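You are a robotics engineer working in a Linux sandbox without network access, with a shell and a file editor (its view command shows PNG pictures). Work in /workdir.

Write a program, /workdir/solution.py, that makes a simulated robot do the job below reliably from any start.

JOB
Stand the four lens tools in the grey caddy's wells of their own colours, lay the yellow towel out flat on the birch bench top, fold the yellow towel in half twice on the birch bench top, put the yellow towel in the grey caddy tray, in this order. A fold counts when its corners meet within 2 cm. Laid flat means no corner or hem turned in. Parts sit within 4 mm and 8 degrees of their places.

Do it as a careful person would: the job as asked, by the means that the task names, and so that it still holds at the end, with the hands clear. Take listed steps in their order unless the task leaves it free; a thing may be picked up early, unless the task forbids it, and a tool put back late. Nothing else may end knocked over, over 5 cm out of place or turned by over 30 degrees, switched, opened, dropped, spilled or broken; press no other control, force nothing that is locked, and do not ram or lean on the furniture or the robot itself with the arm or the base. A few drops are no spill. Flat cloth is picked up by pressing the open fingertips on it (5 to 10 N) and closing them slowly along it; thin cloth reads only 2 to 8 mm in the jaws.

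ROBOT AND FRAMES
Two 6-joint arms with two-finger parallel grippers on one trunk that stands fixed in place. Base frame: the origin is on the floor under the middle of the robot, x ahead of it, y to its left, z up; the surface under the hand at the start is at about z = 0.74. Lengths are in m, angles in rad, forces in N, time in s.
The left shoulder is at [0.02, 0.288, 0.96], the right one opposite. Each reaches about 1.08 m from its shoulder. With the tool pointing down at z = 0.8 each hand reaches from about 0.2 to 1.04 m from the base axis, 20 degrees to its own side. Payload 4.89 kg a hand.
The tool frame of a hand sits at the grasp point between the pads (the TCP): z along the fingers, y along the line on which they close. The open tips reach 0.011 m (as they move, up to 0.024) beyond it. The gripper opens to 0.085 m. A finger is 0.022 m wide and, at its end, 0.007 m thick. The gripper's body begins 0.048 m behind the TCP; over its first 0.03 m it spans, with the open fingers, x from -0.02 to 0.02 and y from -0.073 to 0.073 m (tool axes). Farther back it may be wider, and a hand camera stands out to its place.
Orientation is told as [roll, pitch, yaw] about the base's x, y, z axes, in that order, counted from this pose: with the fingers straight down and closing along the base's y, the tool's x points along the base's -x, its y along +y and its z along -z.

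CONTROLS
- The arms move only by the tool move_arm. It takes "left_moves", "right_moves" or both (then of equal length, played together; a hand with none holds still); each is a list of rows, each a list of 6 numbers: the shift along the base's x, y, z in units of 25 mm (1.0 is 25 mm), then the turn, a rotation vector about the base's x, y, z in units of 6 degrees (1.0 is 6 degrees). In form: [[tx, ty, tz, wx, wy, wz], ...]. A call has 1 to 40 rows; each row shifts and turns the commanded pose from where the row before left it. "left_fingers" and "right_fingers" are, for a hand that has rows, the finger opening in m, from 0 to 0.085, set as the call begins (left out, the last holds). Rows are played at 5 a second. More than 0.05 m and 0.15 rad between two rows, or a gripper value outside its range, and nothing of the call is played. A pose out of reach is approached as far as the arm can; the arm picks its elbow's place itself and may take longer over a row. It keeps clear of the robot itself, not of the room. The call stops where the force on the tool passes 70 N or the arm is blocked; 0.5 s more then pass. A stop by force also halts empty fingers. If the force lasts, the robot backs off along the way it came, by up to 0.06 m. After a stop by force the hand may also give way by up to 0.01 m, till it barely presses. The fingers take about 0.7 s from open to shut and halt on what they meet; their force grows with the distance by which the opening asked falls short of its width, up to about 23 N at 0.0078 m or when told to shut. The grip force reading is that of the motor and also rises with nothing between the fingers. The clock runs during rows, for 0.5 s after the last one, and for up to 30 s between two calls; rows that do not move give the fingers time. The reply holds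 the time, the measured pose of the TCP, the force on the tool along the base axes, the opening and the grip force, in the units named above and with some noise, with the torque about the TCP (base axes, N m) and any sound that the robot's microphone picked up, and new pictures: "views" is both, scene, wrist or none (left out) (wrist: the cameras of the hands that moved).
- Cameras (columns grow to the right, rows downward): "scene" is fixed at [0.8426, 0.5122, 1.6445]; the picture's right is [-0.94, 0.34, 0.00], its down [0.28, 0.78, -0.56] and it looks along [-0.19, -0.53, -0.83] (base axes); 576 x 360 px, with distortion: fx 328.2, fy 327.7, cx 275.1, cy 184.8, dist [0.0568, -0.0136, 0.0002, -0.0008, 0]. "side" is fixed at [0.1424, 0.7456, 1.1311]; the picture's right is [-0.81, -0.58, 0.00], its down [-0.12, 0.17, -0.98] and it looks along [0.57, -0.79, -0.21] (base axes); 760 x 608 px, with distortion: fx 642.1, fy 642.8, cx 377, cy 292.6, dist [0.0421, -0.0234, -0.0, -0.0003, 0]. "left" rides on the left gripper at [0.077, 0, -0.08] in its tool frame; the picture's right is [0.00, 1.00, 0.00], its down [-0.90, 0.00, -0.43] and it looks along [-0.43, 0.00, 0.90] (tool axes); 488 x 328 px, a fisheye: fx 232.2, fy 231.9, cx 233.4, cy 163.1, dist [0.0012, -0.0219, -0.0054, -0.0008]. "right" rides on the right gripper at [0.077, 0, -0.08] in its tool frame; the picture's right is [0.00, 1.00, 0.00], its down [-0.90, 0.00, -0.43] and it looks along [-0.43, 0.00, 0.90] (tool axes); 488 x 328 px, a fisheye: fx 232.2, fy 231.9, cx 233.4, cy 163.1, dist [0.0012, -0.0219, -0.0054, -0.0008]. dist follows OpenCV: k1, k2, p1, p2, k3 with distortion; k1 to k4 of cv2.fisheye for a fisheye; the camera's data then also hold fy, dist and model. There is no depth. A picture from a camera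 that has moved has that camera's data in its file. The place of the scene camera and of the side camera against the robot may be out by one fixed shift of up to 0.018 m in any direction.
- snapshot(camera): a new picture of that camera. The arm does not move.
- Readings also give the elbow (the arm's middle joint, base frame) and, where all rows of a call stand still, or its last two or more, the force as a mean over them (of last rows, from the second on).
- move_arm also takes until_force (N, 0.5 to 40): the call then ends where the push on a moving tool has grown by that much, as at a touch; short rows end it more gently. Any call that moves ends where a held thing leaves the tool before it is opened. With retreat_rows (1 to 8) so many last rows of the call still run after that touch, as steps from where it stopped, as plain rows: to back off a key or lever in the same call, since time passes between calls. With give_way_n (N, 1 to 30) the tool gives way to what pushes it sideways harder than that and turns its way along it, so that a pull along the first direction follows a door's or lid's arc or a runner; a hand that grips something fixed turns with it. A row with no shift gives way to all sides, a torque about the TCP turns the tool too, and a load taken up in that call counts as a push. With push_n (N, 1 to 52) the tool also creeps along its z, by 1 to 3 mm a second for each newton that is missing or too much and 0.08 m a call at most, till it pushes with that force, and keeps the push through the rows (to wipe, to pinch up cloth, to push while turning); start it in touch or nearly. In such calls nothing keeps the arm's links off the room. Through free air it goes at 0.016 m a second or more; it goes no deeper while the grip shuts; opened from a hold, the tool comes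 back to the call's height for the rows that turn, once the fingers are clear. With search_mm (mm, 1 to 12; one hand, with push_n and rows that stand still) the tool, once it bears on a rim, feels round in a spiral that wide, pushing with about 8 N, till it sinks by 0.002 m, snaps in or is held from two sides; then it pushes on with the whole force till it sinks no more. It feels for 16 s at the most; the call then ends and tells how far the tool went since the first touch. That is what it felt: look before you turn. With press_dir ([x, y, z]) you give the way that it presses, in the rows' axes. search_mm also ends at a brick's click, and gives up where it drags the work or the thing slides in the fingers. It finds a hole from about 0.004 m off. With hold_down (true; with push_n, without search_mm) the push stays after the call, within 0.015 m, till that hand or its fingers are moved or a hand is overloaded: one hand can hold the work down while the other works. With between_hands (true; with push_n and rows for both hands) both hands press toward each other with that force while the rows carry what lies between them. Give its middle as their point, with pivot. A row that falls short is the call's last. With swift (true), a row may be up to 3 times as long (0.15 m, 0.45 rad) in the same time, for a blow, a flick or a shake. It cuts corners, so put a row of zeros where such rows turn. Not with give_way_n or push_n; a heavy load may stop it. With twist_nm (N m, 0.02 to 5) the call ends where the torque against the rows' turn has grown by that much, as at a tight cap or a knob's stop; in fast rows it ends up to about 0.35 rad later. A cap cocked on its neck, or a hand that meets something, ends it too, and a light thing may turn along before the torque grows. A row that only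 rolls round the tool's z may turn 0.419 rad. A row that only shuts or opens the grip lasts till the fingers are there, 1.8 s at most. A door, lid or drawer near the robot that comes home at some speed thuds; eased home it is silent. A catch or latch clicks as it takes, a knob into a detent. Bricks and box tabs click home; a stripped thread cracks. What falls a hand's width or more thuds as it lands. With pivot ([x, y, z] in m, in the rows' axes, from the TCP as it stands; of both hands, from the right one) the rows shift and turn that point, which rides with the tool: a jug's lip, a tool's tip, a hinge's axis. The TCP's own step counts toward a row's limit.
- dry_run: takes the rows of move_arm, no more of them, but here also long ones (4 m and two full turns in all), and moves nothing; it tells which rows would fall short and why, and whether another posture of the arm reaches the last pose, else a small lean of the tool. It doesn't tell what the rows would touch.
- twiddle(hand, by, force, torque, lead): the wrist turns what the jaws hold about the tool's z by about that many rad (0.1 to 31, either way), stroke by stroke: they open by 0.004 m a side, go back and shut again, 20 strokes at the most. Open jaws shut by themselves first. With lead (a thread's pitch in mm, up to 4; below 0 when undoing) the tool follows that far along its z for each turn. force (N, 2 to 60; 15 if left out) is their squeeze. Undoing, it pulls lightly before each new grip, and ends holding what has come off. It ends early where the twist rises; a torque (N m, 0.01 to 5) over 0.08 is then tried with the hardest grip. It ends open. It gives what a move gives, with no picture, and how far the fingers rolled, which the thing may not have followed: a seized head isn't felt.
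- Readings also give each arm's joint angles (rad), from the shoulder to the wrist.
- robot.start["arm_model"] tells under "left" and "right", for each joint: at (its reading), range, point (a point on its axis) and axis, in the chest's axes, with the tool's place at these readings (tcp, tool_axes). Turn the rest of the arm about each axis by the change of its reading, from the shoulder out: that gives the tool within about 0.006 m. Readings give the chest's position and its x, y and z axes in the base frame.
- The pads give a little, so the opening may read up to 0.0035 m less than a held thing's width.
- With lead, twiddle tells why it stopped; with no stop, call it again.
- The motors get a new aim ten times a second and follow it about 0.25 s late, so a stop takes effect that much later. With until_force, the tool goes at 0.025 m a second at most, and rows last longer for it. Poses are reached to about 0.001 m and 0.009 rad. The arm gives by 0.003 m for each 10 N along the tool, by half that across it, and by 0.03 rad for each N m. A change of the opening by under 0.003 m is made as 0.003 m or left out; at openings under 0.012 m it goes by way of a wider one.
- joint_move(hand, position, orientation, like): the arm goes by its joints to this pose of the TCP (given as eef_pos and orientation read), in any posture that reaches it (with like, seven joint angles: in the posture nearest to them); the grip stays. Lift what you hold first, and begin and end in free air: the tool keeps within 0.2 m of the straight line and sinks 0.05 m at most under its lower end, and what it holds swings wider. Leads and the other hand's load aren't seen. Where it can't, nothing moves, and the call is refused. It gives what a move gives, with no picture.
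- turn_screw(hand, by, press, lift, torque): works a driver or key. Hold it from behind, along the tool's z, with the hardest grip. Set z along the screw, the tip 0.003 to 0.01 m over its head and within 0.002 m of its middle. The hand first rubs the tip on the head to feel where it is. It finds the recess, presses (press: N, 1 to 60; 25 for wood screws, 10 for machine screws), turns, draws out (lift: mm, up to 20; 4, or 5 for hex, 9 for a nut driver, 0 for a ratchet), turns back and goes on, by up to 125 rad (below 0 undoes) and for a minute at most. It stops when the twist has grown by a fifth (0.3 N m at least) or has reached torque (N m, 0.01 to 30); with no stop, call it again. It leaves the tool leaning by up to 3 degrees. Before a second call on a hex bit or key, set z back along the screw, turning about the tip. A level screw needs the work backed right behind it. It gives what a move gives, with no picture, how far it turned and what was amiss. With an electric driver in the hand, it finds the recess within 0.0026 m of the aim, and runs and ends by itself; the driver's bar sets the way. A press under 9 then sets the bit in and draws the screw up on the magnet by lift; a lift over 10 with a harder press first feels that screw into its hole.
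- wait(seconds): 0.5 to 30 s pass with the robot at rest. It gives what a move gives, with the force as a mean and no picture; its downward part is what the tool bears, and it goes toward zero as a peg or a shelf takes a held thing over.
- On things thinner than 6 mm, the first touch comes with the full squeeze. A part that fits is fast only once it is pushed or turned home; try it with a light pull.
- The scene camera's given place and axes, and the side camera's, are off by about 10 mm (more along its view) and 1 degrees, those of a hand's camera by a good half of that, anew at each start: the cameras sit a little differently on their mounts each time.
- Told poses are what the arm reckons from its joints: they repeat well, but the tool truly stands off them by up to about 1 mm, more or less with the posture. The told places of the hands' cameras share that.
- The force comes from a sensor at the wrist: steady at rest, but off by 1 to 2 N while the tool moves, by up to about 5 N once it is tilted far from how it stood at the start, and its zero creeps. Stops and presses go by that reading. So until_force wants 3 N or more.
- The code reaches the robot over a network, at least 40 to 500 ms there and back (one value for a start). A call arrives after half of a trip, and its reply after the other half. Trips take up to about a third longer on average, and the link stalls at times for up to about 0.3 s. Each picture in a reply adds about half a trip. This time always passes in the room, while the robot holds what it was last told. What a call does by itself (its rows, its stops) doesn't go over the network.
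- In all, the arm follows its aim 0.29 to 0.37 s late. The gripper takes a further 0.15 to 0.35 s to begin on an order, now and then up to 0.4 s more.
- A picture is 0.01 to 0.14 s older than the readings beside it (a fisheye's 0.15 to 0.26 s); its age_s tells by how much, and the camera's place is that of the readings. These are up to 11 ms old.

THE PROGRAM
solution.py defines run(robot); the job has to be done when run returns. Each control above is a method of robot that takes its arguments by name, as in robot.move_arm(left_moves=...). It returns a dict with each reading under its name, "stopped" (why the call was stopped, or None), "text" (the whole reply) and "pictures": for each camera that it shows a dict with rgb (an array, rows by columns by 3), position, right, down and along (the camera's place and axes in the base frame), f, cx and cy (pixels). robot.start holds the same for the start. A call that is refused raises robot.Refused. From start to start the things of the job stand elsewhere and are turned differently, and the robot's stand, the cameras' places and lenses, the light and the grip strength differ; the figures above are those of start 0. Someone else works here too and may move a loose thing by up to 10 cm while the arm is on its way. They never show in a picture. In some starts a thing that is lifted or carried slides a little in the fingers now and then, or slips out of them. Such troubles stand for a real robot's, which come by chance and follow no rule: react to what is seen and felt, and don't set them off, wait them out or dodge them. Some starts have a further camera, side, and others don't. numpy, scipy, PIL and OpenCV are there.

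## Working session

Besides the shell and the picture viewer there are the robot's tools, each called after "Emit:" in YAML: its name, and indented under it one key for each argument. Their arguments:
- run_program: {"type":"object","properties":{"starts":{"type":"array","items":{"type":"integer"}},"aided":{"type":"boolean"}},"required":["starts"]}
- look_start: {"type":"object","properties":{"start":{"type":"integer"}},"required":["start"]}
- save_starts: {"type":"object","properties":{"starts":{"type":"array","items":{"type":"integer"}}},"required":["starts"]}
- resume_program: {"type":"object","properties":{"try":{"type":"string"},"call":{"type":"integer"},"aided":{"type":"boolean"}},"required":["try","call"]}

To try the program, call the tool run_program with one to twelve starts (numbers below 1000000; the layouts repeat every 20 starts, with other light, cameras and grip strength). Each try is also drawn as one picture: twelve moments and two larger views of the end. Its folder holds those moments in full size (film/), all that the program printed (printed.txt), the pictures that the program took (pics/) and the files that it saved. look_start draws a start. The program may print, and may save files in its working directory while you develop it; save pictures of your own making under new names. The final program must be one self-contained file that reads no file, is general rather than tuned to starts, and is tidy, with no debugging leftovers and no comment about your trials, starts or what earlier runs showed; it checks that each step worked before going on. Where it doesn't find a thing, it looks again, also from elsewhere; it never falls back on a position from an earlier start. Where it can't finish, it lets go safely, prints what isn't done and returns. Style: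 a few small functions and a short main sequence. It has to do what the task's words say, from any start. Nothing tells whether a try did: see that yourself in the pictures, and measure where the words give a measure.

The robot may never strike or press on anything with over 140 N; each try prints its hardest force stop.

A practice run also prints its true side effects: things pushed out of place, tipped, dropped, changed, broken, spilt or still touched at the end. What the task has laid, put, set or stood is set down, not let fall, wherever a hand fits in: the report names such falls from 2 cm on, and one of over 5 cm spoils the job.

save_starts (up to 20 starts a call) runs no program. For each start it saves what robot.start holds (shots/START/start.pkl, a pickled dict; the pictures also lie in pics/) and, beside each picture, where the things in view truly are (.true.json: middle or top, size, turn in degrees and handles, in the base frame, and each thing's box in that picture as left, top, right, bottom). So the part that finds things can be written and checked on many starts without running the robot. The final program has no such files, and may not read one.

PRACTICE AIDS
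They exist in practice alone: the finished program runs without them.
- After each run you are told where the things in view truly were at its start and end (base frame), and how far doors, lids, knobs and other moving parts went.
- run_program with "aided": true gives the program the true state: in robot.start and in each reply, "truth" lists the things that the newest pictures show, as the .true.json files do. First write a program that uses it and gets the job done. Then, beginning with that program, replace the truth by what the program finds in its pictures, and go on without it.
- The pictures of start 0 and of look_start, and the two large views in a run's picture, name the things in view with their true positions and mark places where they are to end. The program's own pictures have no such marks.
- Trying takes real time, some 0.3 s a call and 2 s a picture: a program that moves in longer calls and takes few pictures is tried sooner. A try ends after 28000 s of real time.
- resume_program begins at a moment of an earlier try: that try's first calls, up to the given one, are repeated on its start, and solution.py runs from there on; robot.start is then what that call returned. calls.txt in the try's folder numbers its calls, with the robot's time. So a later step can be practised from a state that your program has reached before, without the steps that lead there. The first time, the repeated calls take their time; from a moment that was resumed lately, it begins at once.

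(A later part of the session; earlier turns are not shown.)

View /tmp/a.png

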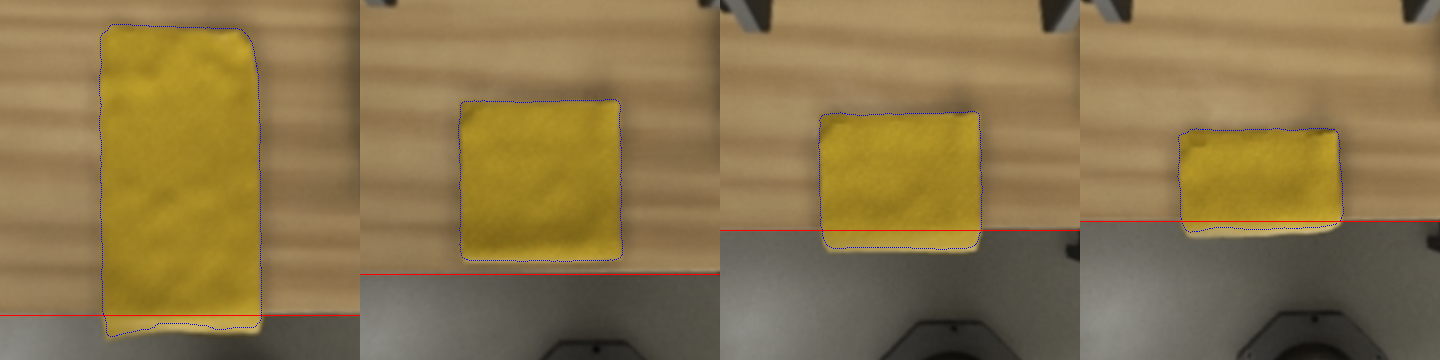

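```bash
cd /workdir/dev; ls; wc -l p1_core.py p2_rig.py p3_tools.py p4_cloth.py e8.py x8.py; cat mk.sh ov.sh; cat e8.py x8.py
```

```text
base.py
c1.py
c2.py
c3.py
c4.py
c5.py
cstat.py
dbg.py
e1.py
e2.py
e3.py
e4.py
e5.py
e6.py
e7.py
e8.py
fe.py
fl.py
folds.py
ik.py
inhand.py
last.sh
mk.sh
mock.py
old
ov.sh
p1_core.py
p2_rig.py
p3_tools.py
p4_cloth.py
pk.py
pstat.py
queue.txt
rounds.py
rstat.py
seq.py
show.py
st.py
t1.py
t2.py
t3.py
wstat.py
x1.py
x2.py
x3.py
x4.py
x5.py
x6.py
x7.py
x8.py
xb.py
xc.py
zoom.py
  183 p1_core.py
  109 p2_rig.py
  322 p3_tools.py
  525 p4_cloth.py
   39 e8.py
   19 x8.py
 1197 total
#!/bin/bash
cd /workdir/dev; cat p1_core.py p2_rig.py p3_tools.py p4_cloth.py "$@" dbg.py > ../solution.py; python3 -m pyflakes ../solution.py 2>/dev/null || python3 -m py_compile ../solution.py
#!/bin/bash
# ov.sh xN.py RUN.START "overrides"
cd /workdir/dev; python3 - "$2" > /tmp/ov.py <<'PY'
import sys,pickle
r,s=sys.argv[1].split('.'); m=[e for e in pickle.load(open(f'../runs/{r}_start{s}/log.pkl','rb')) if e['tag']=='mounts'][0]
print('BASE =',dict(mounts={h:v.tolist() for h,v in m['mounts'].items()},caddy=m['caddy'].tolist()))
PY
echo "OVER = dict($3)" >> /tmp/ov.py; ./mk.sh ${E:-e8.py} $1 /tmp/ov.py


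ROUNDS, LIMIT = 24, 520
PARAMS = {}
CHOICES = dict(sweep=(0.2,), wipe=(0.02,), height=(0.004,), release=(0.06,), along=(0.025,), inset=(0.012,), opening=(0.056,), low=(0.27, 0.32), end=(0.15,), drag=(5,), pad=(0.02,), over=(0.07,), spread=(0.005,), level=(0.003,), frame=(15,),
               inset1=(0.018,), opening1=(0.045,), force1=(7,), drop1=(0.008,), release1=(0.025,), overhang1=(0.028,), short=(0.008,),
               inset2=(0.022,), slack=(0.004,), pull=(0.055,), ahead=(0.96,), release2=(0.03,),
               overhang=(0.042,), slant=(60,), drop3=(0.022,), release3=(0.035,))
def P(name):
    return PARAMS[name]
def shuffle_params():
    PARAMS.update({k: v[RNG.integers(len(v))] for k, v in CHOICES.items()})
def check_time(rig):
    if rig.state["t"] > LIMIT: raise GiveUp("time")
def spread(rig, folds):
    t = rig.robot.truth.get("yellow towel")
    if not t: return None
    c = np.array(t["own_corners"]); d = sorted(round(1000 * np.linalg.norm(a - b)) for a, b in itertools.combinations(c, 2))
    return "TRUE", (d[:2] if folds == 1 else d), t["top_z"]
def finish(rig, bench, outline):
    outline = fold_once(rig, bench, outline)
    outline = outline if outline is None else fold_again(rig, bench, outline)
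    return outline is not None and put_in_tray(rig, bench, outline)
def run(robot):
    global RNG
    RNG = np.random.default_rng(int(1e4 * abs(sum(robot.start["left_eef_pos"]) + 7 * sum(robot.start["right_eef_pos"]))) + SEED)
    shuffle_params()
    rig, rng = Rig(robot), np.random.default_rng(0)
    try:
        bench = survey(rig)
        stow_tools(rig, bench)
        keep("mounts", mounts=rig.mounts, caddy=bench.caddy)
        while True:
            check_time(rig)
            if finish(rig, bench, spread_towel(rig, bench, rng)):
                break
    except GiveUp as e:
        dbg("GIVEUP", e)
SEED = 2
def run(robot):
    global RNG, LIMIT
    RNG = np.random.default_rng(1); LIMIT = 2000
    try:
        lines = open("/workdir/dev/queue.txt").read().strip().split("\n"); open("/workdir/dev/queue.txt", "w").write("\n".join(lines[1:]))
        OVER.update(eval("dict(%s)" % lines[0]))
    except Exception as e: dbg("REPORT no queue", e)
    dbg("REPORT", _time.strftime("%X"), OVER)
    shuffle_params(); PARAMS.update(OVER)
    rig, rng = Rig(robot), np.random.default_rng(0)
    rig.mounts = {h: np.array(m) for h, m in BASE["mounts"].items()}
    bench = Bench(np.array(BASE["caddy"])); bench.stowed = set(TOOLS); bench.spot = bench.caddy[:2] + [0.05, 0.37]
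    keep("mounts", mounts=rig.mounts, caddy=bench.caddy)
    view, outline = find_towel(rig, bench.spot, 0.45)
    bench.front = front_edge(view, bench.spot); dbg("REPORT front", bench.front - bench.caddy[0])
    keep("plan", outline=outline, plans={})
    if OVER.get("stage", 1) <= 1: outline = fold_once(rig, bench, outline)
    if outline is not None and OVER.get("stage", 1) <= 2: outline = fold_again(rig, bench, outline)
    if outline is not None and OVER.get("last", 3) == 3: put_in_tray(rig, bench, outline)
```

```bash
cd /workdir/dev; cat p4_cloth.py
```

```text
# ---------------------------------------------------------------- seeing the towel

def aim(hand, target, distance):
    """A pose from which the camera sees the bench round a point, clear of the fingers."""
    for pitch in range(12, -50, -3):
        rotation = turn([0, 1, 0], pitch) @ upright()
        position = above(target, 0) - rotation @ (CAMERA + distance * unit([-0.22, 0, 1]))
        if in_reach(hand, position, rotation):
            break
    return position, rotation


def overview(rig, xy, distance):
    """The left camera's view of the bench round a point, with the right hand out of the way."""
    aside = above([xy[0] - 0.15, min(xy[1] - 0.38, -0.25)], 0.28), upright()
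    rig.move({"left": [aim("left", xy, distance)], "right": [aside]}, rest=2, views="wrist", fingers=0.085)
    return rig.view("left")


def bare(view, points):
    """Whether nothing but wood or the towel shows at these points."""
    return sample(view.clear, view.project(points))


def work_spot(view, bench):
    """The middle of the bare patch beside the caddy, nearest the robot, that best takes the spread towel."""
    grid = np.stack(np.meshgrid(*[np.arange(-0.4, 0.4, 0.005)] * 2, indexing="ij"), axis=-1) + bench.spot
    free = bare(view, above(grid, 0)).astype(np.float32)
    free[abs(grid - bench.tray()[0] + [0.03, 0]).max(axis=2) < 0.12] = 0
    tight, wide = (cv2.blur(free, size, borderType=cv2.BORDER_CONSTANT) for size in ((71, 77), (101, 77)))
    score = tight + 0.2 * cv2.blur(wide, (21, 1)) - 0.3 * grid[..., 0]
    return grid[np.unravel_index(score.argmax(), score.shape)]


def front_edge(view, xy):
    """The x of the bench's front edge on the near side of a point."""
    grid = np.stack(np.meshgrid(np.arange(-0.3, 0, 0.0005), np.linspace(-0.25, 0.25, 41)), axis=-1) + xy
    rgb = sample(view.rgb, view.project(above(grid, 0)))
    warmth = (rgb[..., 0] - rgb[..., 2]).clip(0, 0.5)
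    return np.median([grid[0, 10 + np.correlate(row, np.repeat([-1, 1], 10)).argmax(), 0] for row in warmth])


def towel_outline(view, height=0.003):
    """The towel's outline at this height: points 2 mm apart, anticlockwise, or None."""
    rgb = cv2.resize(view.rgb, None, fx=3, fy=3, interpolation=cv2.INTER_LINEAR)
    mask = cv2.morphologyEx(colour_mask(rgb, "yellow"), cv2.MORPH_CLOSE, np.ones((5, 5)))
    contour = max(cv2.findContours(mask, cv2.RETR_EXTERNAL, cv2.CHAIN_APPROX_NONE)[0], key=cv2.contourArea, default=[])
    if len(contour) < 200:
        return None
    points = view.hit((contour[::3, 0] - 1) / 3, height)
    if cv2.contourArea(points.astype(np.float32), True) < 0:
        points = points[::-1]
    points = np.vstack([points, points[:1]])
    length = np.r_[0, np.cumsum(np.linalg.norm(np.diff(points, axis=0), axis=1))]
    return np.column_stack([np.interp(np.arange(0, length[-1], 0.002), length, p) for p in points.T])


def find_towel(rig, xy, distance):
    """A view centred on the towel, sought first round xy, and its outline."""
    for offset in ((0, 0), (0, -0.25), (0, 0.25), (0.15, 0)):
        view = overview(rig, xy + offset, distance if offset == (0, 0) else 0.55)
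        outline = towel_outline(view)
        if outline is not None and np.linalg.norm(middle(outline) - xy - offset) > 0.08:
            view = overview(rig, middle(outline), distance)
            outline = towel_outline(view)
        if outline is not None:
            return view, outline
    raise GiveUp("the towel was not found")


def middle(outline):
    return (outline.max(axis=0) + outline.min(axis=0)) / 2


def cover(outline):
    """The share of the spread towel's area that the outline holds."""
    return cv2.contourArea(outline.astype(np.float32)) / TOWEL ** 2


Vertex = collections.namedtuple("Vertex", "xy angle outward")


def vertices(outline):
    """The outline's outward corners."""
    ahead, behind = (heading((np.roll(outline, k, axis=0) - outline).T) for k in (-16, 16))
    angles = (behind - ahead) % 360
    sharpest = np.min([np.roll(angles, k) for k in range(-12, 13)], axis=0)
    return [Vertex(outline[i], angles[i], ahead[i] + angles[i] / 2 + 180)
            for i in np.flatnonzero((angles == sharpest) & (angles < 150))]


def quadrangle(outline, yaw=0):
    """Where four straight edges fitted to the outline meet: far left, far right, near right, near left along yaw."""
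    box = cv2.boxPoints(cv2.minAreaRect(outline.astype(np.float32)))
    box = box[np.argsort((yaw + 90 - heading((box - box.mean(axis=0)).T)) % 360)]
    ends, lines = [np.linalg.norm(outline - corner, axis=1).argmin() for corner in box], []
    for start, end in zip(np.roll(ends, -1), ends):
        edge = np.roll(outline, -start, axis=0)[:max((end - start) % len(outline), 8)]
        edge = edge[len(edge) // 8:-(len(edge) // 8)]
        normal = np.linalg.svd(edge - edge.mean(axis=0))[2][1]
        lines.append([*normal, -normal @ edge.mean(axis=0)])
    meets = np.cross(np.roll(lines, 1, axis=0), lines)
    return meets[:, :2] / (meets[:, 2:] + 1e-12)


def measure(outline, yaw=0):
    """The lengths of the far, right, near and left edge, and how far the outline falls short of each corner."""
    corners = quadrangle(outline, yaw)
    return (np.linalg.norm(corners - np.roll(corners, -1, axis=0), axis=1),
            np.linalg.norm(outline - corners[:, None], axis=2).min(axis=1))


def is_flat(outline):
    sides, gaps = measure(outline)
    return cover(outline) > 0.96 and sides.min() > 0.97 * TOWEL and gaps.max() < 0.011


# ---------------------------------------------------------------- pinching the towel

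Pinch = collections.namedtuple("Pinch", "cost xy rotation outward opening force edge splay")


def tip_pose(xy, height, rotation):
    """The pose that has the fingertips at this height over xy."""
    return above(xy, height + 0.011 * abs(rotation[2, 0]) + 0.012 * abs(rotation[2, 1])) - 0.024 * rotation[:, 2], rotation


def splayed(yaw, splay):
    """The hand turned by yaw, its wrist leaning toward the camera's side."""
    return turn([*direction(yaw + 90), 0], -splay) @ upright(yaw)


def level_grip(hand, xy, yaw, splay=0):
    """The turn of the hand, nearest that splay, that reaches xy with both fingertips on the bench, or None."""
    for lean in sorted(range(-32, 33, 4), key=lambda lean: abs(lean - splay)):
        if -172 < yaw * SIDE[hand] < 130 and in_reach(hand, *tip_pose(xy, 0.03, splayed(yaw, lean))):
            return splayed(yaw, lean)
    return None


def carry_pose(hand, xy, height, yaw, outward=None, splay=0):
    rotation = level_grip(hand, xy, yaw, splay) if height < 0.05 else None
    if rotation is None:
        rotation = leaned(hand, above(xy, height + 0.03), splayed(yaw, splay), outward)[1]
    return tip_pose(xy, height, rotation)


def pinch_at(hand, outline, xy, yaw, outward, opening, force=7, splay=0):
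    """The pinch that closes on xy with the hand turned so, or None where it is out of reach."""
    rotation, distances = level_grip(hand, xy, yaw, splay), np.linalg.norm(outline - xy, axis=1)
    if rotation is None:
        return None
    cost = 0.002 * np.degrees(np.arccos(-rotation[2, 2].clip(-1, 1))) + 0.00003 * abs(yaw)
    return Pinch(cost, xy, rotation, outward, opening, force, outline[distances < 0.06], splay)


def has_room(pinch, view, bench):
    points = hand_points(pinch.opening + 0.006) @ pinch.rotation.T + tip_pose(pinch.xy, 0, pinch.rotation)[0]
    return bare(view, above(points[points[:, 2] < TABLE + 0.015], 0)).all() and clearance(points, bench.places()) > 0.008


def hem_pinches(hand, view, outline, vertex, bench):
    """Ways to pinch beside a vertex, closing along one of its two edges so that its tip stays uncreased."""
    found = []
    for sense, flip in itertools.product((1, -1), (90, -90)):
        outward = vertex.outward + sense * min(vertex.angle, 110) / 2
        xy = vertex.xy - P("along") * direction(outward) - sense * P("inset") * direction(outward - 90)
        pinch = pinch_at(hand, outline, xy, wrap(outward + flip), outward, P("opening"))
        if pinch and has_room(pinch, view, bench):
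            found.append(pinch._replace(rotation=turn([*direction(outward + 90), 0], 2) @ pinch.rotation))
    return found


def edge_shift(view, edge, span=0.012):
    """How far a stretch of the towel's outline has moved, or None if it is not seen."""
    steps = np.roll(edge, -2, axis=0) - np.roll(edge, 2, axis=0)
    good = np.linalg.norm(steps, axis=1) < 0.01
    points = above(edge[good], 0.003)
    normals = view.project(points + 0.3 * np.cross(above(steps[good], -TABLE), [0, 0, 1])) - view.project(points)
    mask = cv2.GaussianBlur(view.mask("yellow"), (0, 0), 2)
    stay = 1 - 0.03 * np.linspace(-1, 1, 25) ** 2
    shift, share = slide(view, mask, points, normals, span, span / 12, lambda d: d * np.outer(stay, stay).reshape(-1, 1))
    dbg("   edge", shift, share)  #D
    return shift if share > 0.1 else None


def squeeze(rig, plans, again):
    """Press the open fingertips on the cloth and close them; return the pinches that hold nothing."""
    hands, press = list(plans), dict(rows=3, push_n=max(p.force for p in plans.values()), press_dir=[0, 0, -1])
    settle = dict(press, rows=7)
    rig.move({h: [tip_pose(p.xy, 0.006, p.rotation)] for h, p in plans.items()}, step=0.01, until_force=12, views="wrist")
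    if again:
        rig.grip(hands, None, **settle)
        rig.grip(hands, P("mid"), **press)
        rig.shift(hands, [0, 0, 0.008], views="wrist")
        rig.grip(hands, again, views="wrist")
    rig.grip(hands, None, **settle)
    rig.grip(hands, PARAMS.get("shut", 0.0), **press)
    rig.shift(hands, [0, 0, 0.012], step=0.012, views="wrist")
    return {h: p for h, p in plans.items() if not rig.holding(h)}


def take(rig, plans, follow=True, again=None):
    """Pinch the cloth as planned; return the pinches made, or None with the hands open and clear."""
    path = {h: [leaned(h, above(p.xy, 0.17), p.rotation), tip_pose(p.xy, 0.05, p.rotation)] for h, p in plans.items()}
    made = {}
    for attempt in range(3):
        if not rig.move(path, fingers={h: p.opening for h, p in plans.items()}, rest=2, views="wrist"):
            break
        shifts = {h: shift for h, p in plans.items() if (shift := edge_shift(rig.view(h), p.edge)) is not None}
        if len(shifts) < len(plans) and not attempt:
            break
        plans = {h: p._replace(xy=p.xy + shifts.get(h, 0), edge=p.edge + shifts.get(h, 0)) if follow else p for h, p in plans.items()}
        made.update(plans)
        keep("pinch", plans=dict(plans), params=dict(PARAMS), attempt=attempt)  #D
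        missed = squeeze(rig, plans, again)
        dbg("PINCH", attempt, *["%s o%.3f w%.4f/%.0f" % (h, p.opening, rig.width(h), rig.state[h + "_gripper_force"]) for h, p in plans.items()])  #D
        if not missed:
            return made
        plans = {h: p._replace(opening=min(p.opening + 0.014, 0.084), xy=p.xy - 0.007 * direction(p.outward))
                 for h, p in missed.items()}
        path = {h: [tip_pose(p.xy, 0.05, p.rotation)] for h, p in plans.items()}
    return let_go(rig, list(made or plans))


def carry(rig, poses, **options):
    """Move the hands on to their poses, also when the cloth slips out of one of them."""
    for _ in range(3):
        if rig.move({h: [pose] for h, pose in poses.items()}, **options) or "left the tool" not in (rig.state["stopped"] or ""):
            break


def let_go(rig, hands, strokes=None, opening=0.04, **options):
    """Open the hands and lift them; with strokes, smooth the pinched cloth down on the way."""
    if strokes:
        rig.move({h: [(rig.pose(h)[0] + [*strokes[h], 0], rig.pose(h)[1])] for h in hands}, step=0.01, fingers=opening, views="wrist", **options)
    else:
        rig.grip(hands, opening)
    rig.move({h: [leaned(h, above(rig.pose(h)[0], max(TRAVEL, rig.pose(h)[0][2] - TABLE)), rig.pose(h)[1])] for h in hands}, views="wrist")


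class Pair:
    """Both hands, carrying the towel stretched between two pinches."""

    def __init__(self, rig, pinches):
        self.rig, self.pinches = rig, pinches
        chord = pinches["left"].xy - pinches["right"].xy
        self.start, self.half = pinches["right"].xy + chord / 2, np.linalg.norm(chord) / 2
        self.skew = wrap(heading(chord) - 90)
        self.yaws = {h: wrap(yaw_of(p.rotation) - self.skew, -20 * SIDE[h]) for h, p in pinches.items()}

    def poses(self, xy, height, skew=0, lean=0):
        poses = {h: carry_pose(h, xy + SIDE[h] * self.half * direction(90 + skew), height,
                               self.yaws[h] + skew, [1, 0], p.splay) for h, p in self.pinches.items()}
        if lean:
            poses["right"] = tip_pose(xy - self.half * direction(90 + skew), height, turn([*direction(90 + skew), 0], lean) @ upright(self.yaws["right"] + skew))
        return poses

    def go(self, xy, height, skew=0, lean=0, **options):
        """Carry the towel there; tell whether both hands still hold it."""
        carry(self.rig, self.poses(xy, height, skew, lean), **options)
        return all(self.rig.holding(h) for h in BOTH)

    def stretch(self):
        poses = {h: self.rig.pose(h) for h in BOTH}
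        self.rig.move({h: [(p + [0, SIDE[h] * (0.21 - self.half), 0], r)] for h, (p, r) in poses.items()},
                      step=0.005, until_force=3, views="both")
        self.half += (self.rig.pose("left")[0] - self.rig.pose("right")[0] - poses["left"][0] + poses["right"][0])[1] / 2 - 0.003


# ---------------------------------------------------------------- spreading the towel

def choose_pair(view, outline, bench, rng):
    """A pinch for each hand at the two vertices most like the ends of one hem, best on the far side."""
    tips = vertices(outline)
    ways = {(h, i): hem_pinches(h, view, outline, v, bench) for h in BOTH for i, v in enumerate(tips)}
    weight = 0.3 if cover(outline) > 0.4 else 0.08
    costs = [0.0015 * min(abs(v.angle - 88), 40 if v.angle < 88 else 90) - weight * v.xy[0] + 0.015 * rng.random() for v in tips]
    options = []
    for (i, p), (j, q) in itertools.permutations(enumerate(tips), 2):
        length, skew = np.linalg.norm(p.xy - q.xy), wrap(heading(p.xy - q.xy) - 90)
        if length > 0.15 and abs(skew) < 100:
            aside = (outline - q.xy) @ direction(skew)
            cost = costs[i] + costs[j] + 0.6 * abs(length - TOWEL) + 0.6 * min(aside.max(), -aside.min()) + 0.0002 * abs(skew)
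            options += [(cost + sum(c.cost + 0.001 * abs(wrap(c.outward - skew - 90 * side)) for c, side in ((a, 1), (b, -1))), {"left": a, "right": b})
                        for a in ways["left", i] for b in ways["right", j]]
    for _, plans in sorted(options, key=lambda option: option[0]):
        carried = Pair(None, plans).poses(bench.spot, 0.16)
        if (arms_apart({h: tip_pose(p.xy, 0, p.rotation) for h, p in plans.items()}) and arms_apart(carried)
                and all(-150 < SIDE[h] * yaw_of(rotation) < 120 for h, (_, rotation) in carried.items())):
            return plans
    return None


def lay_down(rig, hand, spot):
    """Hang the towel from one hand and lay it lengthwise on the work spot."""
    other = BOTH[hand == "left"]
    park(rig, other)
    here, rotation = rig.pose(hand)
    for xy, height in ((here, 0.38), (spot + [0.05, 0.02 * SIDE[hand]], 0.38), (spot - [0.1, 0], 0.03)):
        carry(rig, {hand: carry_pose(hand, xy, height, yaw_of(rotation))})
    let_go(rig, [hand])


def shake_out(rig, view, outline, bench, rng):
    """Bring the towel to the work spot with one hand, by a tip of it or else by its middle."""
    ways = [(way.cost + 0.0005 * v.angle, h, way) for v in vertices(outline) for h in BOTH
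            for way in hem_pinches(h, view, outline, v, bench)]
    centre = max(outline[::8] * 0.3 + 0.7 * middle(outline),
                 key=lambda xy: cv2.pointPolygonTest(outline.astype(np.float32), tuple(xy), True))
    for hand, yaw in itertools.product(BOTH, range(-90, 91, 30)):
        way = pinch_at(hand, outline, centre, yaw, yaw, 0.06)
        if way and clearance(hand_points(0.06) @ way.rotation.T + above(centre, 0.024), bench.places()) > 0.008:
            ways.append((way.cost + 0.1, hand, way))
    if not ways:
        raise GiveUp("the towel lies out of reach")
    _, hand, way = min(ways, key=lambda option: option[0] + 0.05 * rng.random())
    keep("plan", outline=outline, plans={hand: way})  #D
    park(rig, BOTH[hand == "left"])
    if take(rig, {hand: way}):
        lay_down(rig, hand, bench.spot)


def drape(rig, pair, spot):
    """Lift the towel by two points, draw it taut and lay it down toward the robot."""
    pair.half -= 0.005
    if pair.go((pair.start + spot) / 2, 0.16, pair.skew / 2) and pair.go(spot - [0.03, 0], 0.35):
        pair.stretch()
        far = spot + [next((x for x in np.arange(0.23, 0, -0.01)
                            if all(r[2, 2] < -0.52 for _, r in pair.poses(spot + [x, 0], 0.33).values())), 0), 0]
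        dbg("   way", -1, "run-up", far - spot, "half", pair.half)  #D
        if all(map(rig.holding, BOTH)) and pair.go(far, 0.33, rest=2) and pair.go(far, P("low")):
            pair.go(spot - [0.11, 0], 0.03, step=0.03)
            pair.go(spot - [P("end"), 0], P("height"), step=0.02, views="wrist")
            return let_go(rig, BOTH, {h: [-P("wipe"), 0.01 * SIDE[h]] for h in BOTH}, P("release"))
    holders = [h for h in BOTH if rig.holding(h)]
    return lay_down(rig, holders[0], spot) if holders else let_go(rig, BOTH)


def drag(rig, starts, ends):
    """Press the towel with both hands' fingertips and slide it over the bench."""
    turns = {h: level_grip(h, max(starts[h], ends[h], key=lambda xy: xy[0]), 0) for h in BOTH}
    if any(rotation is None for rotation in turns.values()):
        return
    press = dict(push_n=P("drag"), press_dir=[0, 0, -1])
    rig.move({h: [tip_pose(starts[h], 0.05, turns[h])] for h in BOTH}, fingers=P("pad"))
    rig.move({h: [tip_pose(starts[h], 0.005, turns[h])] for h in BOTH}, step=0.012, until_force=12, views="wrist")
    rig.grip(BOTH, None, rows=3, **press)
    rig.move({h: [(rig.pose(h)[0] + [*(ends[h] - starts[h]), 0], turns[h])] for h in BOTH}, step=0.012, views="wrist", **press)
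    rig.shift(BOTH, [0, 0, 0.08], step=0.02, views="wrist")


def pad_place(outline, xy, inward):
    """The first place from xy on at which both fingertips rest on the towel."""
    for place in xy + np.outer(np.arange(0, 0.08, 0.004), inward):
        if all(cv2.pointPolygonTest(outline.astype(np.float32), tuple(place + offset), False) > 0
               for offset in itertools.product((-0.009, 0.009), (-0.02, 0.02))):
            break
    return place


def smooth(rig, bench, outline):
    """Slide the near hem off the bench so that it hangs open, and draw it back over the edge."""
    corners = quadrangle(outline)
    x = min(corners[2:, 0].mean() + 0.09, corners[:2, 0].mean() - 0.63 * TOWEL)
    starts = {h: pad_place(outline, [x, np.interp(x, *corners[side].T) - 0.04 * SIDE[h]], [0, -SIDE[h]])
              for h, side in zip(BOTH, ([3, 0], [2, 1]))}
    half = (starts["left"] - starts["right"])[1] / 2 + P("spread")
    drag(rig, starts, {h: np.array([bench.front + 0.018, bench.spot[1] + SIDE[h] * half]) for h in BOTH})
    outline = find_towel(rig, bench.spot - [0.05, 0], 0.45)[1]
    keep("plan", outline=outline, plans={})  #D
    corners = dict(zip(BOTH, quadrangle(outline)))
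    starts = {h: pad_place(outline, corners[h] - [0.014, 0.03 * SIDE[h]], [-0.7, -0.7 * SIDE[h]]) for h in BOTH}
    drag(rig, starts, {h: starts[h] + [bench.front + TOWEL + 0.025, bench.spot[1] + SIDE[h] * TOWEL / 2] - corners[h] for h in BOTH})


def spread_towel(rig, bench, rng):
    """Drape and smooth the towel until it lies flat; return its outline."""
    smoothed, misses = 0, 0
    for _ in range(ROUNDS):
        shuffle_params()  #D
        view, outline = find_towel(rig, bench.spot, 0.52)
        bench.spot = work_spot(view, bench)
        bench.front = bench.front or front_edge(view, bench.spot)
        dbg("ROUND cover %.2f" % cover(outline), is_flat(outline), *measure(outline), bench.spot - bench.caddy[:2], PARAMS)  #D
        keep("round", outline=outline, params=dict(PARAMS), way=-1)  #D
        placed = np.linalg.norm(middle(outline) - bench.spot) < 0.07
        if is_flat(outline) and placed and smoothed:
            keep("plan", outline=outline, plans={})  #D
            return outline
        check_time(rig)  #D
        sides, gaps = measure(outline)
        nearly = cover(outline) > 0.65 and sides[0] > 0.85 * TOWEL
        if placed and nearly and smoothed < (2 if gaps[:2].max() < 0.011 else 1):
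            keep("plan", outline=outline, plans={})  #D
            smooth(rig, bench, outline)
            smoothed += 1
            continue
        plans = choose_pair(view, outline, bench, rng) if misses < 3 else None
        if plans is None:
            shake_out(rig, view, outline, bench, rng)
            smoothed, misses = 0, 0
            continue
        keep("plan", outline=outline, plans=plans)  #D
        if pinches := take(rig, plans):
            smoothed, misses = 0, 0
            drape(rig, Pair(rig, pinches), bench.spot)
        else:
            misses += 1
    raise GiveUp("the towel could not be laid flat")


# ---------------------------------------------------------------- folding the towel

def see_fold(rig, xy, stage):
    _, outline = find_towel(rig, xy, 0.4)
    sides, gaps = measure(outline)
    dbg("FOLD%d" % stage, sides, gaps, spread(rig, stage), [0], PARAMS)  #D
    keep("fold", stage=stage, outline=outline, params=dict(PARAMS))  #D
    return outline if abs(sides / TOWEL - ([0.5, 1 / stage] * 2)).max() < 0.08 else None


def fold_once(rig, bench, outline):
    """Lift the towel by both ends of its middle line and lay it down doubled, one end out over the bench's edge."""
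    corners = quadrangle(outline)
    ends = {"left": corners[[0, 3]].mean(axis=0), "right": corners[[1, 2]].mean(axis=0)}
    across = heading(ends["left"] - ends["right"])
    plans = {h: pinch_at(h, outline, ends[h] - SIDE[h] * P("inset1") * direction(across), across,
                         across - 90 + 90 * SIDE[h], P("opening1"), P("force1")) for h in BOTH}
    pinches = None not in plans.values() and take(rig, plans, follow=False)
    if not pinches:
        return None
    pair = Pair(rig, pinches)
    end = np.array([bench.front + TOWEL / 2 - P("overhang1") - pair.half, bench.spot[1] - 0.13])
    pair.go(pair.start, 0.17, pair.skew, step=0.02, views="wrist")
    for offset, height, skew in (((-0.05, 0.09), 0.17, 0), ((-0.05, 0.09), 0.08, 0), ((-0.02, 0.08), 0.08, -22), ((-0.01, 0.08), 0.08, -45),
                                 ((0, 0.07), 0.075, -68), ((0, 0.05), 0.055, -90), ((0, 0), P("drop1"), -90)):
        pair.go(end + offset + pair.half * direction(90 + skew), height, skew, -0.28 * skew, step=0.02, views="wrist")
    rig.grip(BOTH, P("release1"), views="wrist")
    rig.move({h: [(p + [0, 0, 0.04] - 0.04 * r[:, 2], r)] for h in BOTH for p, r in [rig.pose(h)]}, step=0.025, views="wrist")
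    return see_fold(rig, end + [0.14, 0.06], 1)


def finger_pose(hand, xy, height, slant, opening=0.0, yaw=0):
    """The pose with the fingers one over the other, pointed along yaw by slant, and the lower one's tip over xy."""
    for slant in range(slant, max(slant, 20) + 1, 5):
        rotation = turn([0, 0, 1], yaw) @ turn([0, 1, 0], -slant) @ splayed(-90 * SIDE[hand], 16)
        position = above(xy, height) - rotation @ [0, -SIDE[hand] * opening / 2, 0.024 - 1.8 * opening ** 2]
        if in_reach(hand, position, rotation, 0.785):
            break
    return position, rotation


def take_at_edge(rig, places, slant):
    """Bring the lower fingers up under cloth that stands out over the bench's edge, and close on its faces."""
    def path(opening, *stations):
        return {h: [finger_pose(h, xy - [short, 0], height, slant, opening) for short, height in stations] for h, xy in places.items()}

    rig.move(path(0.075, (slant / 1000, 0.1), (slant / 1000, -0.036)), fingers=0.075, views="wrist")
    rig.move(path(0.075, (0, -0.036)), step=0.01, until_force=5, views="both")
    for opening, height in ((0.05, -0.017), (0.024, -0.003), (0.0, 0.006)):
        rig.move(path(opening, (0, height)), fingers=opening, rest=2 if opening else 4, views="wrist")
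    return all(map(rig.holding, places))


def fold_again(rig, bench, outline):
    """Take the doubled towel's near corners by their faces, draw it toward the edge and lay them on its far ones."""
    corners, inset = quadrangle(outline), {h: np.array([0, SIDE[h] * P("inset2")]) for h in BOTH}
    grips = {h: np.array([bench.front - 0.003, corners[i, 1]]) - inset[h] for h, i in zip(BOTH, (3, 2))}
    free = corners[:2, 0].mean() - grips["left"][0] - TOWEL / 2 - P("slack")
    if not take_at_edge(rig, grips, 45):
        return let_go(rig, BOTH)
    rig.move({h: [finger_pose(h, xy - [0.03, 0], 0.04, 40), finger_pose(h, xy - [P("pull"), 0], 0.13, 15)] for h, xy in grips.items()},
             step=0.015, rest=2, views="wrist")
    edge, slid = outline[np.linalg.norm(outline - corners[0], axis=1) < 0.08], np.array([-0.125, 0])
    for span in (0.036, 0.008):
        shift = edge_shift(rig.view("left"), edge + slid, span)
        slid += 0 if shift is None else shift
    hinges = {h: far + slid - inset[h] - [TOWEL / 2 + P("slack"), 0] for h, far in zip(BOTH, corners)}
    dbg("REPORT far", corners[:2] + slid, slid, free, grips)  #D
    for ahead, height, slant in ((0, 0.93, 0), (0.35, 0.72, -10), (0.65, 0.45, -25), (0.85, 0.26, -40), (P("ahead"), 0.16, -45)):
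        poses = {h: finger_pose(h, hinges[h] + [ahead * free, 0], height * free, slant) for h in BOTH}
        carry(rig, poses, step=0.015, views="wrist")
    rig.grip(BOTH, P("release2"), views="wrist")
    rig.move({h: [(p - 0.04 * r[:, 2], r)] for h, (p, r) in poses.items()}, step=0.012, views="wrist")
    return see_fold(rig, corners[:2].mean(axis=0) + slid - [0.08, 0], 2)


def push_to_edge(rig, bench, outline):
    """Push the folded towel from behind until its crease stands out over the bench's edge; return its place there."""
    for _ in range(3):
        back, crease = quadrangle(outline).reshape(2, 2, 2).mean(axis=1)
        if crease[0] < bench.front - 0.022:
            return np.array([bench.front - 0.003, crease[1]])
        rig.move({"left": [tip_pose(back + [0.022, 0], 0.05, upright())]}, fingers=0.07)
        rig.move({"left": [tip_pose(back + [0.022, 0], -0.012, upright())]}, step=0.01, until_force=4, views="wrist")
        rig.shift(["left"], [bench.front - P("overhang") - crease[0] - 0.012, 0, 0], step=0.008, push_n=3, press_dir=[0, 0, -1], views="wrist")
        rig.move({"left": [(rig.pose("left")[0] + [0.01, 0, height], upright()) for height in (0.002, 0.06)]})
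        outline = find_towel(rig, np.array([bench.front + 0.04, crease[1]]), 0.36)[1]
    return None


def put_in_tray(rig, bench, outline):
    """Take the folded towel by its last crease and draw it over the bench and the rim into the tray."""
    inspect_caddy(rig, bench)
    xy = push_to_edge(rig, bench, outline)
    park(rig, "left")
    if xy is None or not take_at_edge(rig, {"right": xy}, 60):
        return let_go(rig, ["right"])
    width = rig.width("right")  #D
    tray, yaw = bench.tray()
    left = direction(yaw + 90)
    for place, height, slant, course in ((xy - [0.05, 0], 0.05, 10, 0), (xy + [0.1, 0], 0.055, -15, 0),
                                         ([tray[0] - 0.08, xy[1] - 0.02], 0.055, -15, -30), (tray + 0.21 * left, 0.06, -20, -75),
                                         (tray + 0.1 * left, 0.06, -25, yaw - 90), (tray + 0.02 * left, 0.05, -25, yaw - 90),
                                         (tray - 0.035 * left, P("drop3"), -30, yaw - 90)):
        carry(rig, {"right": finger_pose("right", place, height, slant, yaw=course)}, step=0.02, views="wrist")
    rig.grip(["right"], P("release3"), views="wrist")
    rig.shift(["right"], -0.08 * rig.pose("right")[1][:, 2], step=0.015)
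    outline = towel_outline(rig.look("right", aim("right", tray, 0.33), fingers=0.085), 0.008)
    dbg("TRAY", *measure(outline), middle(outline) - tray, spread(rig, 2), [width], PARAMS)  #D
    keep("fold", stage=3, outline=outline, params=dict(PARAMS))  #D
    return True
```

```bash
cd /workdir/dev; cat p1_core.py p2_rig.py
```

```text
"""Stow four lens tools in the caddy, spread the towel, fold it twice and lay it in the tray."""
import collections
import functools
import itertools

import cv2
import numpy as np
from scipy.optimize import least_squares
from scipy.spatial.transform import Rotation

TABLE = 0.74
DOWN = np.diag([-1.0, 1.0, -1.0])
SIDE = {"left": 1, "right": -1}
BOTH = ("left", "right")
CAMERA = np.array([0.077, 0, -0.08])  # in the tool frame
TRAVEL = 0.16  # height of the TCP at which the fingers pass over everything on the bench

# Profiles are (height, radius) in mm, the first `coloured` points of them in the tool's colour.
Tool = collections.namedtuple("Tool", "name profile coloured grip_height grip_width well_offset well_radius")
TOOLS = {
    "orange": Tool("orange brush", [(0, 10), (48, 10), (53, 6), (60, 5.5), (75, 7.5), (82, 6.5)],
                   3, 0.055, 0.020, -0.088, 14.5),
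    "green": Tool("green swab tube", [(0, 13), (65, 13), (66, 13.5), (80, 13.5)], 2, 0.062, 0.027, -0.0362, 17.5),
    "blue": Tool("blue spray bottle", [(0, 16), (62, 16), (72, 9), (82, 9), (83, 6), (95, 6)],
                 3, 0.060, 0.032, 0.084, 20.5),
    "red": Tool("red blower", [(0, 20), (20, 20), (40, 23), (55, 20.5), (66, 15), (75, 7), (77, 5), (112, 2)],
                7, 0.067, 0.046, 0.024, 25),
}
WELL_FLOOR, WELL_RIM = 0.003, 0.0265
TRAY_OFFSET = 0.142  # from the row of wells to the middle of the tray
TOWEL = 0.312


class GiveUp(Exception):
    """A step cannot be finished."""


def unit(v):
    return np.asarray(v, float) / max(np.linalg.norm(v), 1e-9)


def turn(axis, degrees):
    return Rotation.from_rotvec(unit(axis) * np.radians(degrees)).as_matrix()


def direction(degrees):
    return np.array([np.cos(np.radians(degrees)), np.sin(np.radians(degrees))])


def wrap(degrees, middle=0):
    return (degrees - middle + 180) % 360 - 180 + middle


def heading(v):
    return np.degrees(np.arctan2(v[1], v[0]))


def above(xy, height):
    return np.insert(np.asarray(xy, float)[..., :2], 2, TABLE + height, axis=-1)


def upright(yaw=0.0):
    return turn([0, 0, 1], yaw) @ DOWN


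def yaw_of(rotation):
    return heading([rotation[1, 1], -rotation[0, 1]])


# ---------------------------------------------------------------- cameras

def balanced(rgb):
    """The picture's colours, scaled so that the birch top has its usual tint and a green of 1."""
    rgb = cv2.GaussianBlur(rgb.astype(np.float32), (0, 0), 0.6) + 4
    warm, yellow = np.log(rgb[..., 0] / rgb[..., 1]), np.log(rgb[..., 1] / rgb[..., 2])
    wood = (abs(warm - 0.19) < 0.14) & (abs(yellow - 0.38) < 0.18) & (rgb[..., 1] > 50)
    if wood.sum() < 500:
        return rgb / 160
    tint = np.exp([np.median(warm[wood]) - 0.19, 0, 0.38 - np.median(yellow[wood])])
    return rgb / (tint * np.median(rgb[..., 1][wood])).astype(np.float32)


def colour_mask(rgb, colour):
    r, g, b = rgb[..., 0], rgb[..., 1], rgb[..., 2]
    tests = {
        "red": lambda: (r > 1.7 * g) & (g - b < 0.25 * (r - b)) & (r - g > 0.1),
        "orange": lambda: (r > 1.5 * g) & (g - b > 0.27 * (r - b)) & (r > 2.7 * b) & (r - g > 0.15),
        "green": lambda: (g > 1.2 * r) & (g > 1.2 * b) & (g - r > 0.05),
        "blue": lambda: (b > 1.3 * r) & (b > 1.12 * g) & (b - r > 0.07),
        "yellow": lambda: (g > 1.9 * b) & (r > g) & (r < 1.4 * g) & (g > 0.15),
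        "wood": lambda: (r > 1.08 * g) & (r < 1.4 * g) & (g > 1.25 * b) & (g < 1.9 * b) & (g > 0.3),
    }
    return tests[colour]().astype(np.uint8)


def sample(image, pixels):
    flat = np.asarray(pixels, np.float32).reshape(-1, pixels.shape[-2], 2)
    values = cv2.remap(image, flat, None, cv2.INTER_LINEAR)
    return values.reshape(pixels.shape[:-1] + image.shape[2:])


class View:
    """A hand camera's picture, its told place corrected by the mount's error."""

    def __init__(self, picture, mount):
        self.picture = picture
        told = np.array([picture[k] for k in ("right", "down", "along")], float)
        self.axes = Rotation.from_rotvec(mount[:3]).as_matrix() @ told
        self.place = np.array(picture["position"], float) + told.T @ mount[3:]
        self.lens = np.array([[picture["f"], 0, picture["cx"]], [0, picture["fy"], picture["cy"]], [0, 0, 1]])
        self.dist = np.array(picture["dist"], float)

    def rgb(self):
        return balanced(self.picture["rgb"])

    def clear(self):
        """Where nothing but wood or the towel shows."""
        mask = colour_mask(self.rgb, "wood") | colour_mask(self.rgb, "yellow")
        return cv2.morphologyEx(mask, cv2.MORPH_CLOSE, np.ones((7, 7)))

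    def mask(self, colour):
        return cv2.GaussianBlur(colour_mask(self.rgb, colour).astype(np.float32), (0, 0), 0.6)

    def project(self, points):
        local = (np.asarray(points, float) - self.place) @ self.axes.T
        radial = np.maximum(np.hypot(local[..., 0], local[..., 1]), 1e-9)
        angle = np.arctan2(radial, local[..., 2])
        bent = np.where(angle < 1.2, angle * np.polyval([*self.dist[::-1], 1], angle ** 2), 9)
        return local[..., :2] * (bent / radial)[..., None] * self.lens.diagonal()[:2] + self.lens[:2, 2]

    def rays(self, pixels):
        flat = cv2.fisheye.undistortPoints(np.asarray(pixels, float).reshape(-1, 1, 2), self.lens, self.dist)[:, 0]
        return np.c_[flat, np.ones(len(flat))] @ self.axes

    def hit(self, pixels, height):
        rays = self.rays(pixels)
        return self.place[:2] + rays[:, :2] * ((TABLE + height - self.place[2]) / rays[:, 2:])

    def blobs(self, colour, height):
        """Where patches of a colour would lie if they were at this height."""
        _, _, stats, centres = cv2.connectedComponentsWithStats(colour_mask(self.rgb, colour))
        centres = centres[1:][stats[1:, 4] >= 20]
        return [xy for xy in (self.hit(centres, height) if len(centres) else [])
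                if np.linalg.norm(xy - self.place[:2]) < 1.6 * (self.place[2] - TABLE)]


def silhouette(view, profile, xy):
    """Points on the outline of an upright round thing, and the outward direction at each in the picture."""
    profile = np.array(profile) / 1000
    heights = np.linspace(profile[0, 0], profile[-1, 0], 30)
    radii = np.interp(heights, *profile.T)
    angles = np.linspace(0, 2 * np.pi, 96, endpoint=False)
    outward = np.tile(np.c_[np.cos(angles), np.sin(angles), 0 * angles], (len(heights), 1))
    points = above(xy, 0) + outward * np.repeat(radii, 96)[:, None] + np.outer(np.repeat(heights, 96), [0, 0, 1])
    rays = points - view.place
    passing = view.place[:2] + rays[:, None, :2] * ((TABLE + heights - view.place[2]) / rays[:, 2:])[..., None]
    free = np.flatnonzero((np.linalg.norm(passing - xy, axis=2) - radii).min(axis=1) > -0.00003)
    free = free[np.unique(np.round(view.project(points[free]) / 2), axis=0, return_index=True)[1]]
    normals = view.project(points[free] + 0.001 * outward[free]) - view.project(points[free])
    return points[free], normals / (np.linalg.norm(normals, axis=1, keepdims=True) + 1e-9)


def slide(view, image, points, normals, span, step, merit):
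    """The shift over the bench at which the image differs most between an outline's inside and outside."""
    steps = np.arange(-span, span + step / 2, step)
    shifts = np.array([(x, y, 0) for x in steps for y in steps])
    pixels = view.project(points + shifts[:, None])
    scores = merit(sample(image, pixels - normals) - sample(image, pixels + normals)).mean(axis=1)
    return shifts[scores.argmax(), :2], float(scores.max())


def locate(view, colour, profile, xy, span, coloured=None):
    """A round thing's place near xy, and the share of its coloured outline that shows."""
    points, normals = silhouette(view, coloured or profile, xy)
    shift, share = slide(view, view.mask(colour), points, 2 * normals, span, 0.0012, lambda d: d)
    image = np.sqrt(view.rgb)
    image -= 0.7 * image.mean(axis=2, keepdims=True)
    for span, step in ((0.003, 0.0005), (0.0006, 0.00015)):
        shift += slide(view, image, *silhouette(view, profile, xy + shift), span, step,
                       lambda d: np.linalg.norm(d, axis=-1) ** 0.5)[0]
    return xy + shift, share


# ---------------------------------------------------------------- arms

def shoulder(hand):
    return np.array([0.06, 0.42 * SIDE[hand], 0.96])


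def wrist_joints(hand, position, rotation):
    """The middles of the arm's last three joints, from the hand backward."""
    last = position - 0.242 * rotation[:, 2]
    reach = (last - shoulder(hand))[:2]
    azimuth = heading(reach) + SIDE[hand] * np.degrees(np.arcsin(0.134 / max(np.linalg.norm(reach), 0.135)))
    normal = np.r_[direction(azimuth + 90), 0]
    middle = last - 0.1 * unit(np.cross(rotation[:, 2], normal))
    return [last, middle, middle + SIDE[hand] * 0.134 * normal]


def in_reach(hand, position, rotation, limit=0.805):
    return np.linalg.norm(wrist_joints(hand, position, rotation)[-1] - shoulder(hand)) < limit


def arms_apart(poses):
    """Whether the two hands, their cameras and their wrists keep clear of each other."""
    left, right = ([p - 0.07 * r[:, 2], p + r @ CAMERA, *wrist_joints(h, p, r)] for h, (p, r) in poses.items())
    return min(np.linalg.norm(a - b) for a in left for b in right) > 0.15


def leaned(hand, position, rotation, outward=None):
    """The pose, with the fingers pointed away from the shoulder as far as reaching it needs."""
    outward = position - shoulder(hand) if outward is None else outward
    for tilt in range(0, 75, 3):
        tilted = turn([outward[1], -outward[0], 0], tilt) @ rotation
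        if in_reach(hand, position, tilted):
            break
    return position, tilted


def within_reach(now, paths):
    """The hands' poses in turn, with a leaning one put between two where the straight way is out of reach."""
    for goals in zip(*paths.values()):
        goals = dict(zip(paths, goals))
        halfway = {h: ((now[h][0] + p) / 2, Rotation.from_matrix([now[h][1], r]).mean().as_matrix())
                   for h, (p, r) in goals.items()}
        if not all(in_reach(h, *pose, 0.81) for h, pose in halfway.items()):
            yield {h: leaned(h, *pose) for h, pose in halfway.items()}
        yield goals
        now = goals


class Rig:
    """The robot, moved by poses in the base frame, and what it last reported."""

    def __init__(self, robot):
        self.robot, self.state = robot, robot.start
        self.mounts = {hand: np.zeros(6) for hand in SIDE}

    def pose(self, hand):
        rotation = Rotation.from_euler("xyz", self.state[f"{hand}_orientation"]).as_matrix() @ DOWN
        return np.array(self.state[f"{hand}_eef_pos"], float), rotation

    def width(self, hand):
        return self.state[f"{hand}_gripper_width"]

    def holding(self, hand):
        return 0.001 < self.width(hand) < 0.05

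    def rows(self, paths, step, spin):
        now, rows = {hand: self.pose(hand) for hand in paths}, {hand: [] for hand in paths}
        for goals in within_reach(now, paths):
            shifts = {h: goals[h][0] - now[h][0] for h in paths}
            turns = {h: Rotation.from_matrix(goals[h][1] @ now[h][1].T).as_rotvec(degrees=True) for h in paths}
            count = int(max(max(np.linalg.norm(shifts[h]) / step, np.linalg.norm(turns[h]) / spin) for h in paths)) + 1
            for hand in paths:
                rows[hand] += [np.r_[shifts[hand] / 0.025, turns[hand] / 6] / count] * count
            now = goals
        return {hand: np.array(rows[hand]).tolist() for hand in paths}

    def play(self, rows, fingers=None, **options):
        if fingers is not None:
            options.update({f"{h}_fingers": float(fingers[h] if isinstance(fingers, dict) else fingers) for h in rows})
        self.state = self.robot.move_arm(**{f"{hand}_moves": rows[hand] for hand in rows}, **options)

    def move(self, paths, step=0.045, spin=8.2, rest=0, views="none", **options):
        """Lead each hand through its list of poses; tell whether all got to the last one."""
        rows = {hand: r + [[0] * 6] * rest for hand, r in self.rows(paths, step, spin).items()}
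        count = len(next(iter(rows.values())))
        for first in range(0, count, 40):
            self.play({hand: r[first:first + 40] for hand, r in rows.items()},
                      views=views if first + 40 >= count else "none", **options)
            if self.state["stopped"]:
                return False
        return all(np.linalg.norm(self.pose(hand)[0] - path[-1][0]) < 0.008 for hand, path in paths.items())

    def shift(self, hands, offset, **options):
        return self.move({hand: [(self.pose(hand)[0] + offset, self.pose(hand)[1])] for hand in hands}, **options)

    def grip(self, hands, opening, rows=1, **options):
        self.play({hand: [[0] * 6] * rows for hand in hands}, fingers=opening, **options)

    def view(self, hand):
        pictures = self.state.get("pictures") or {}
        if hand not in pictures:
            pictures = self.robot.snapshot(camera=hand)["pictures"]
        return View(pictures[hand], self.mounts[hand])

    def look(self, hand, *path, **options):
        self.move({hand: list(path)}, rest=2, views="wrist", **options)
        return self.view(hand)
```

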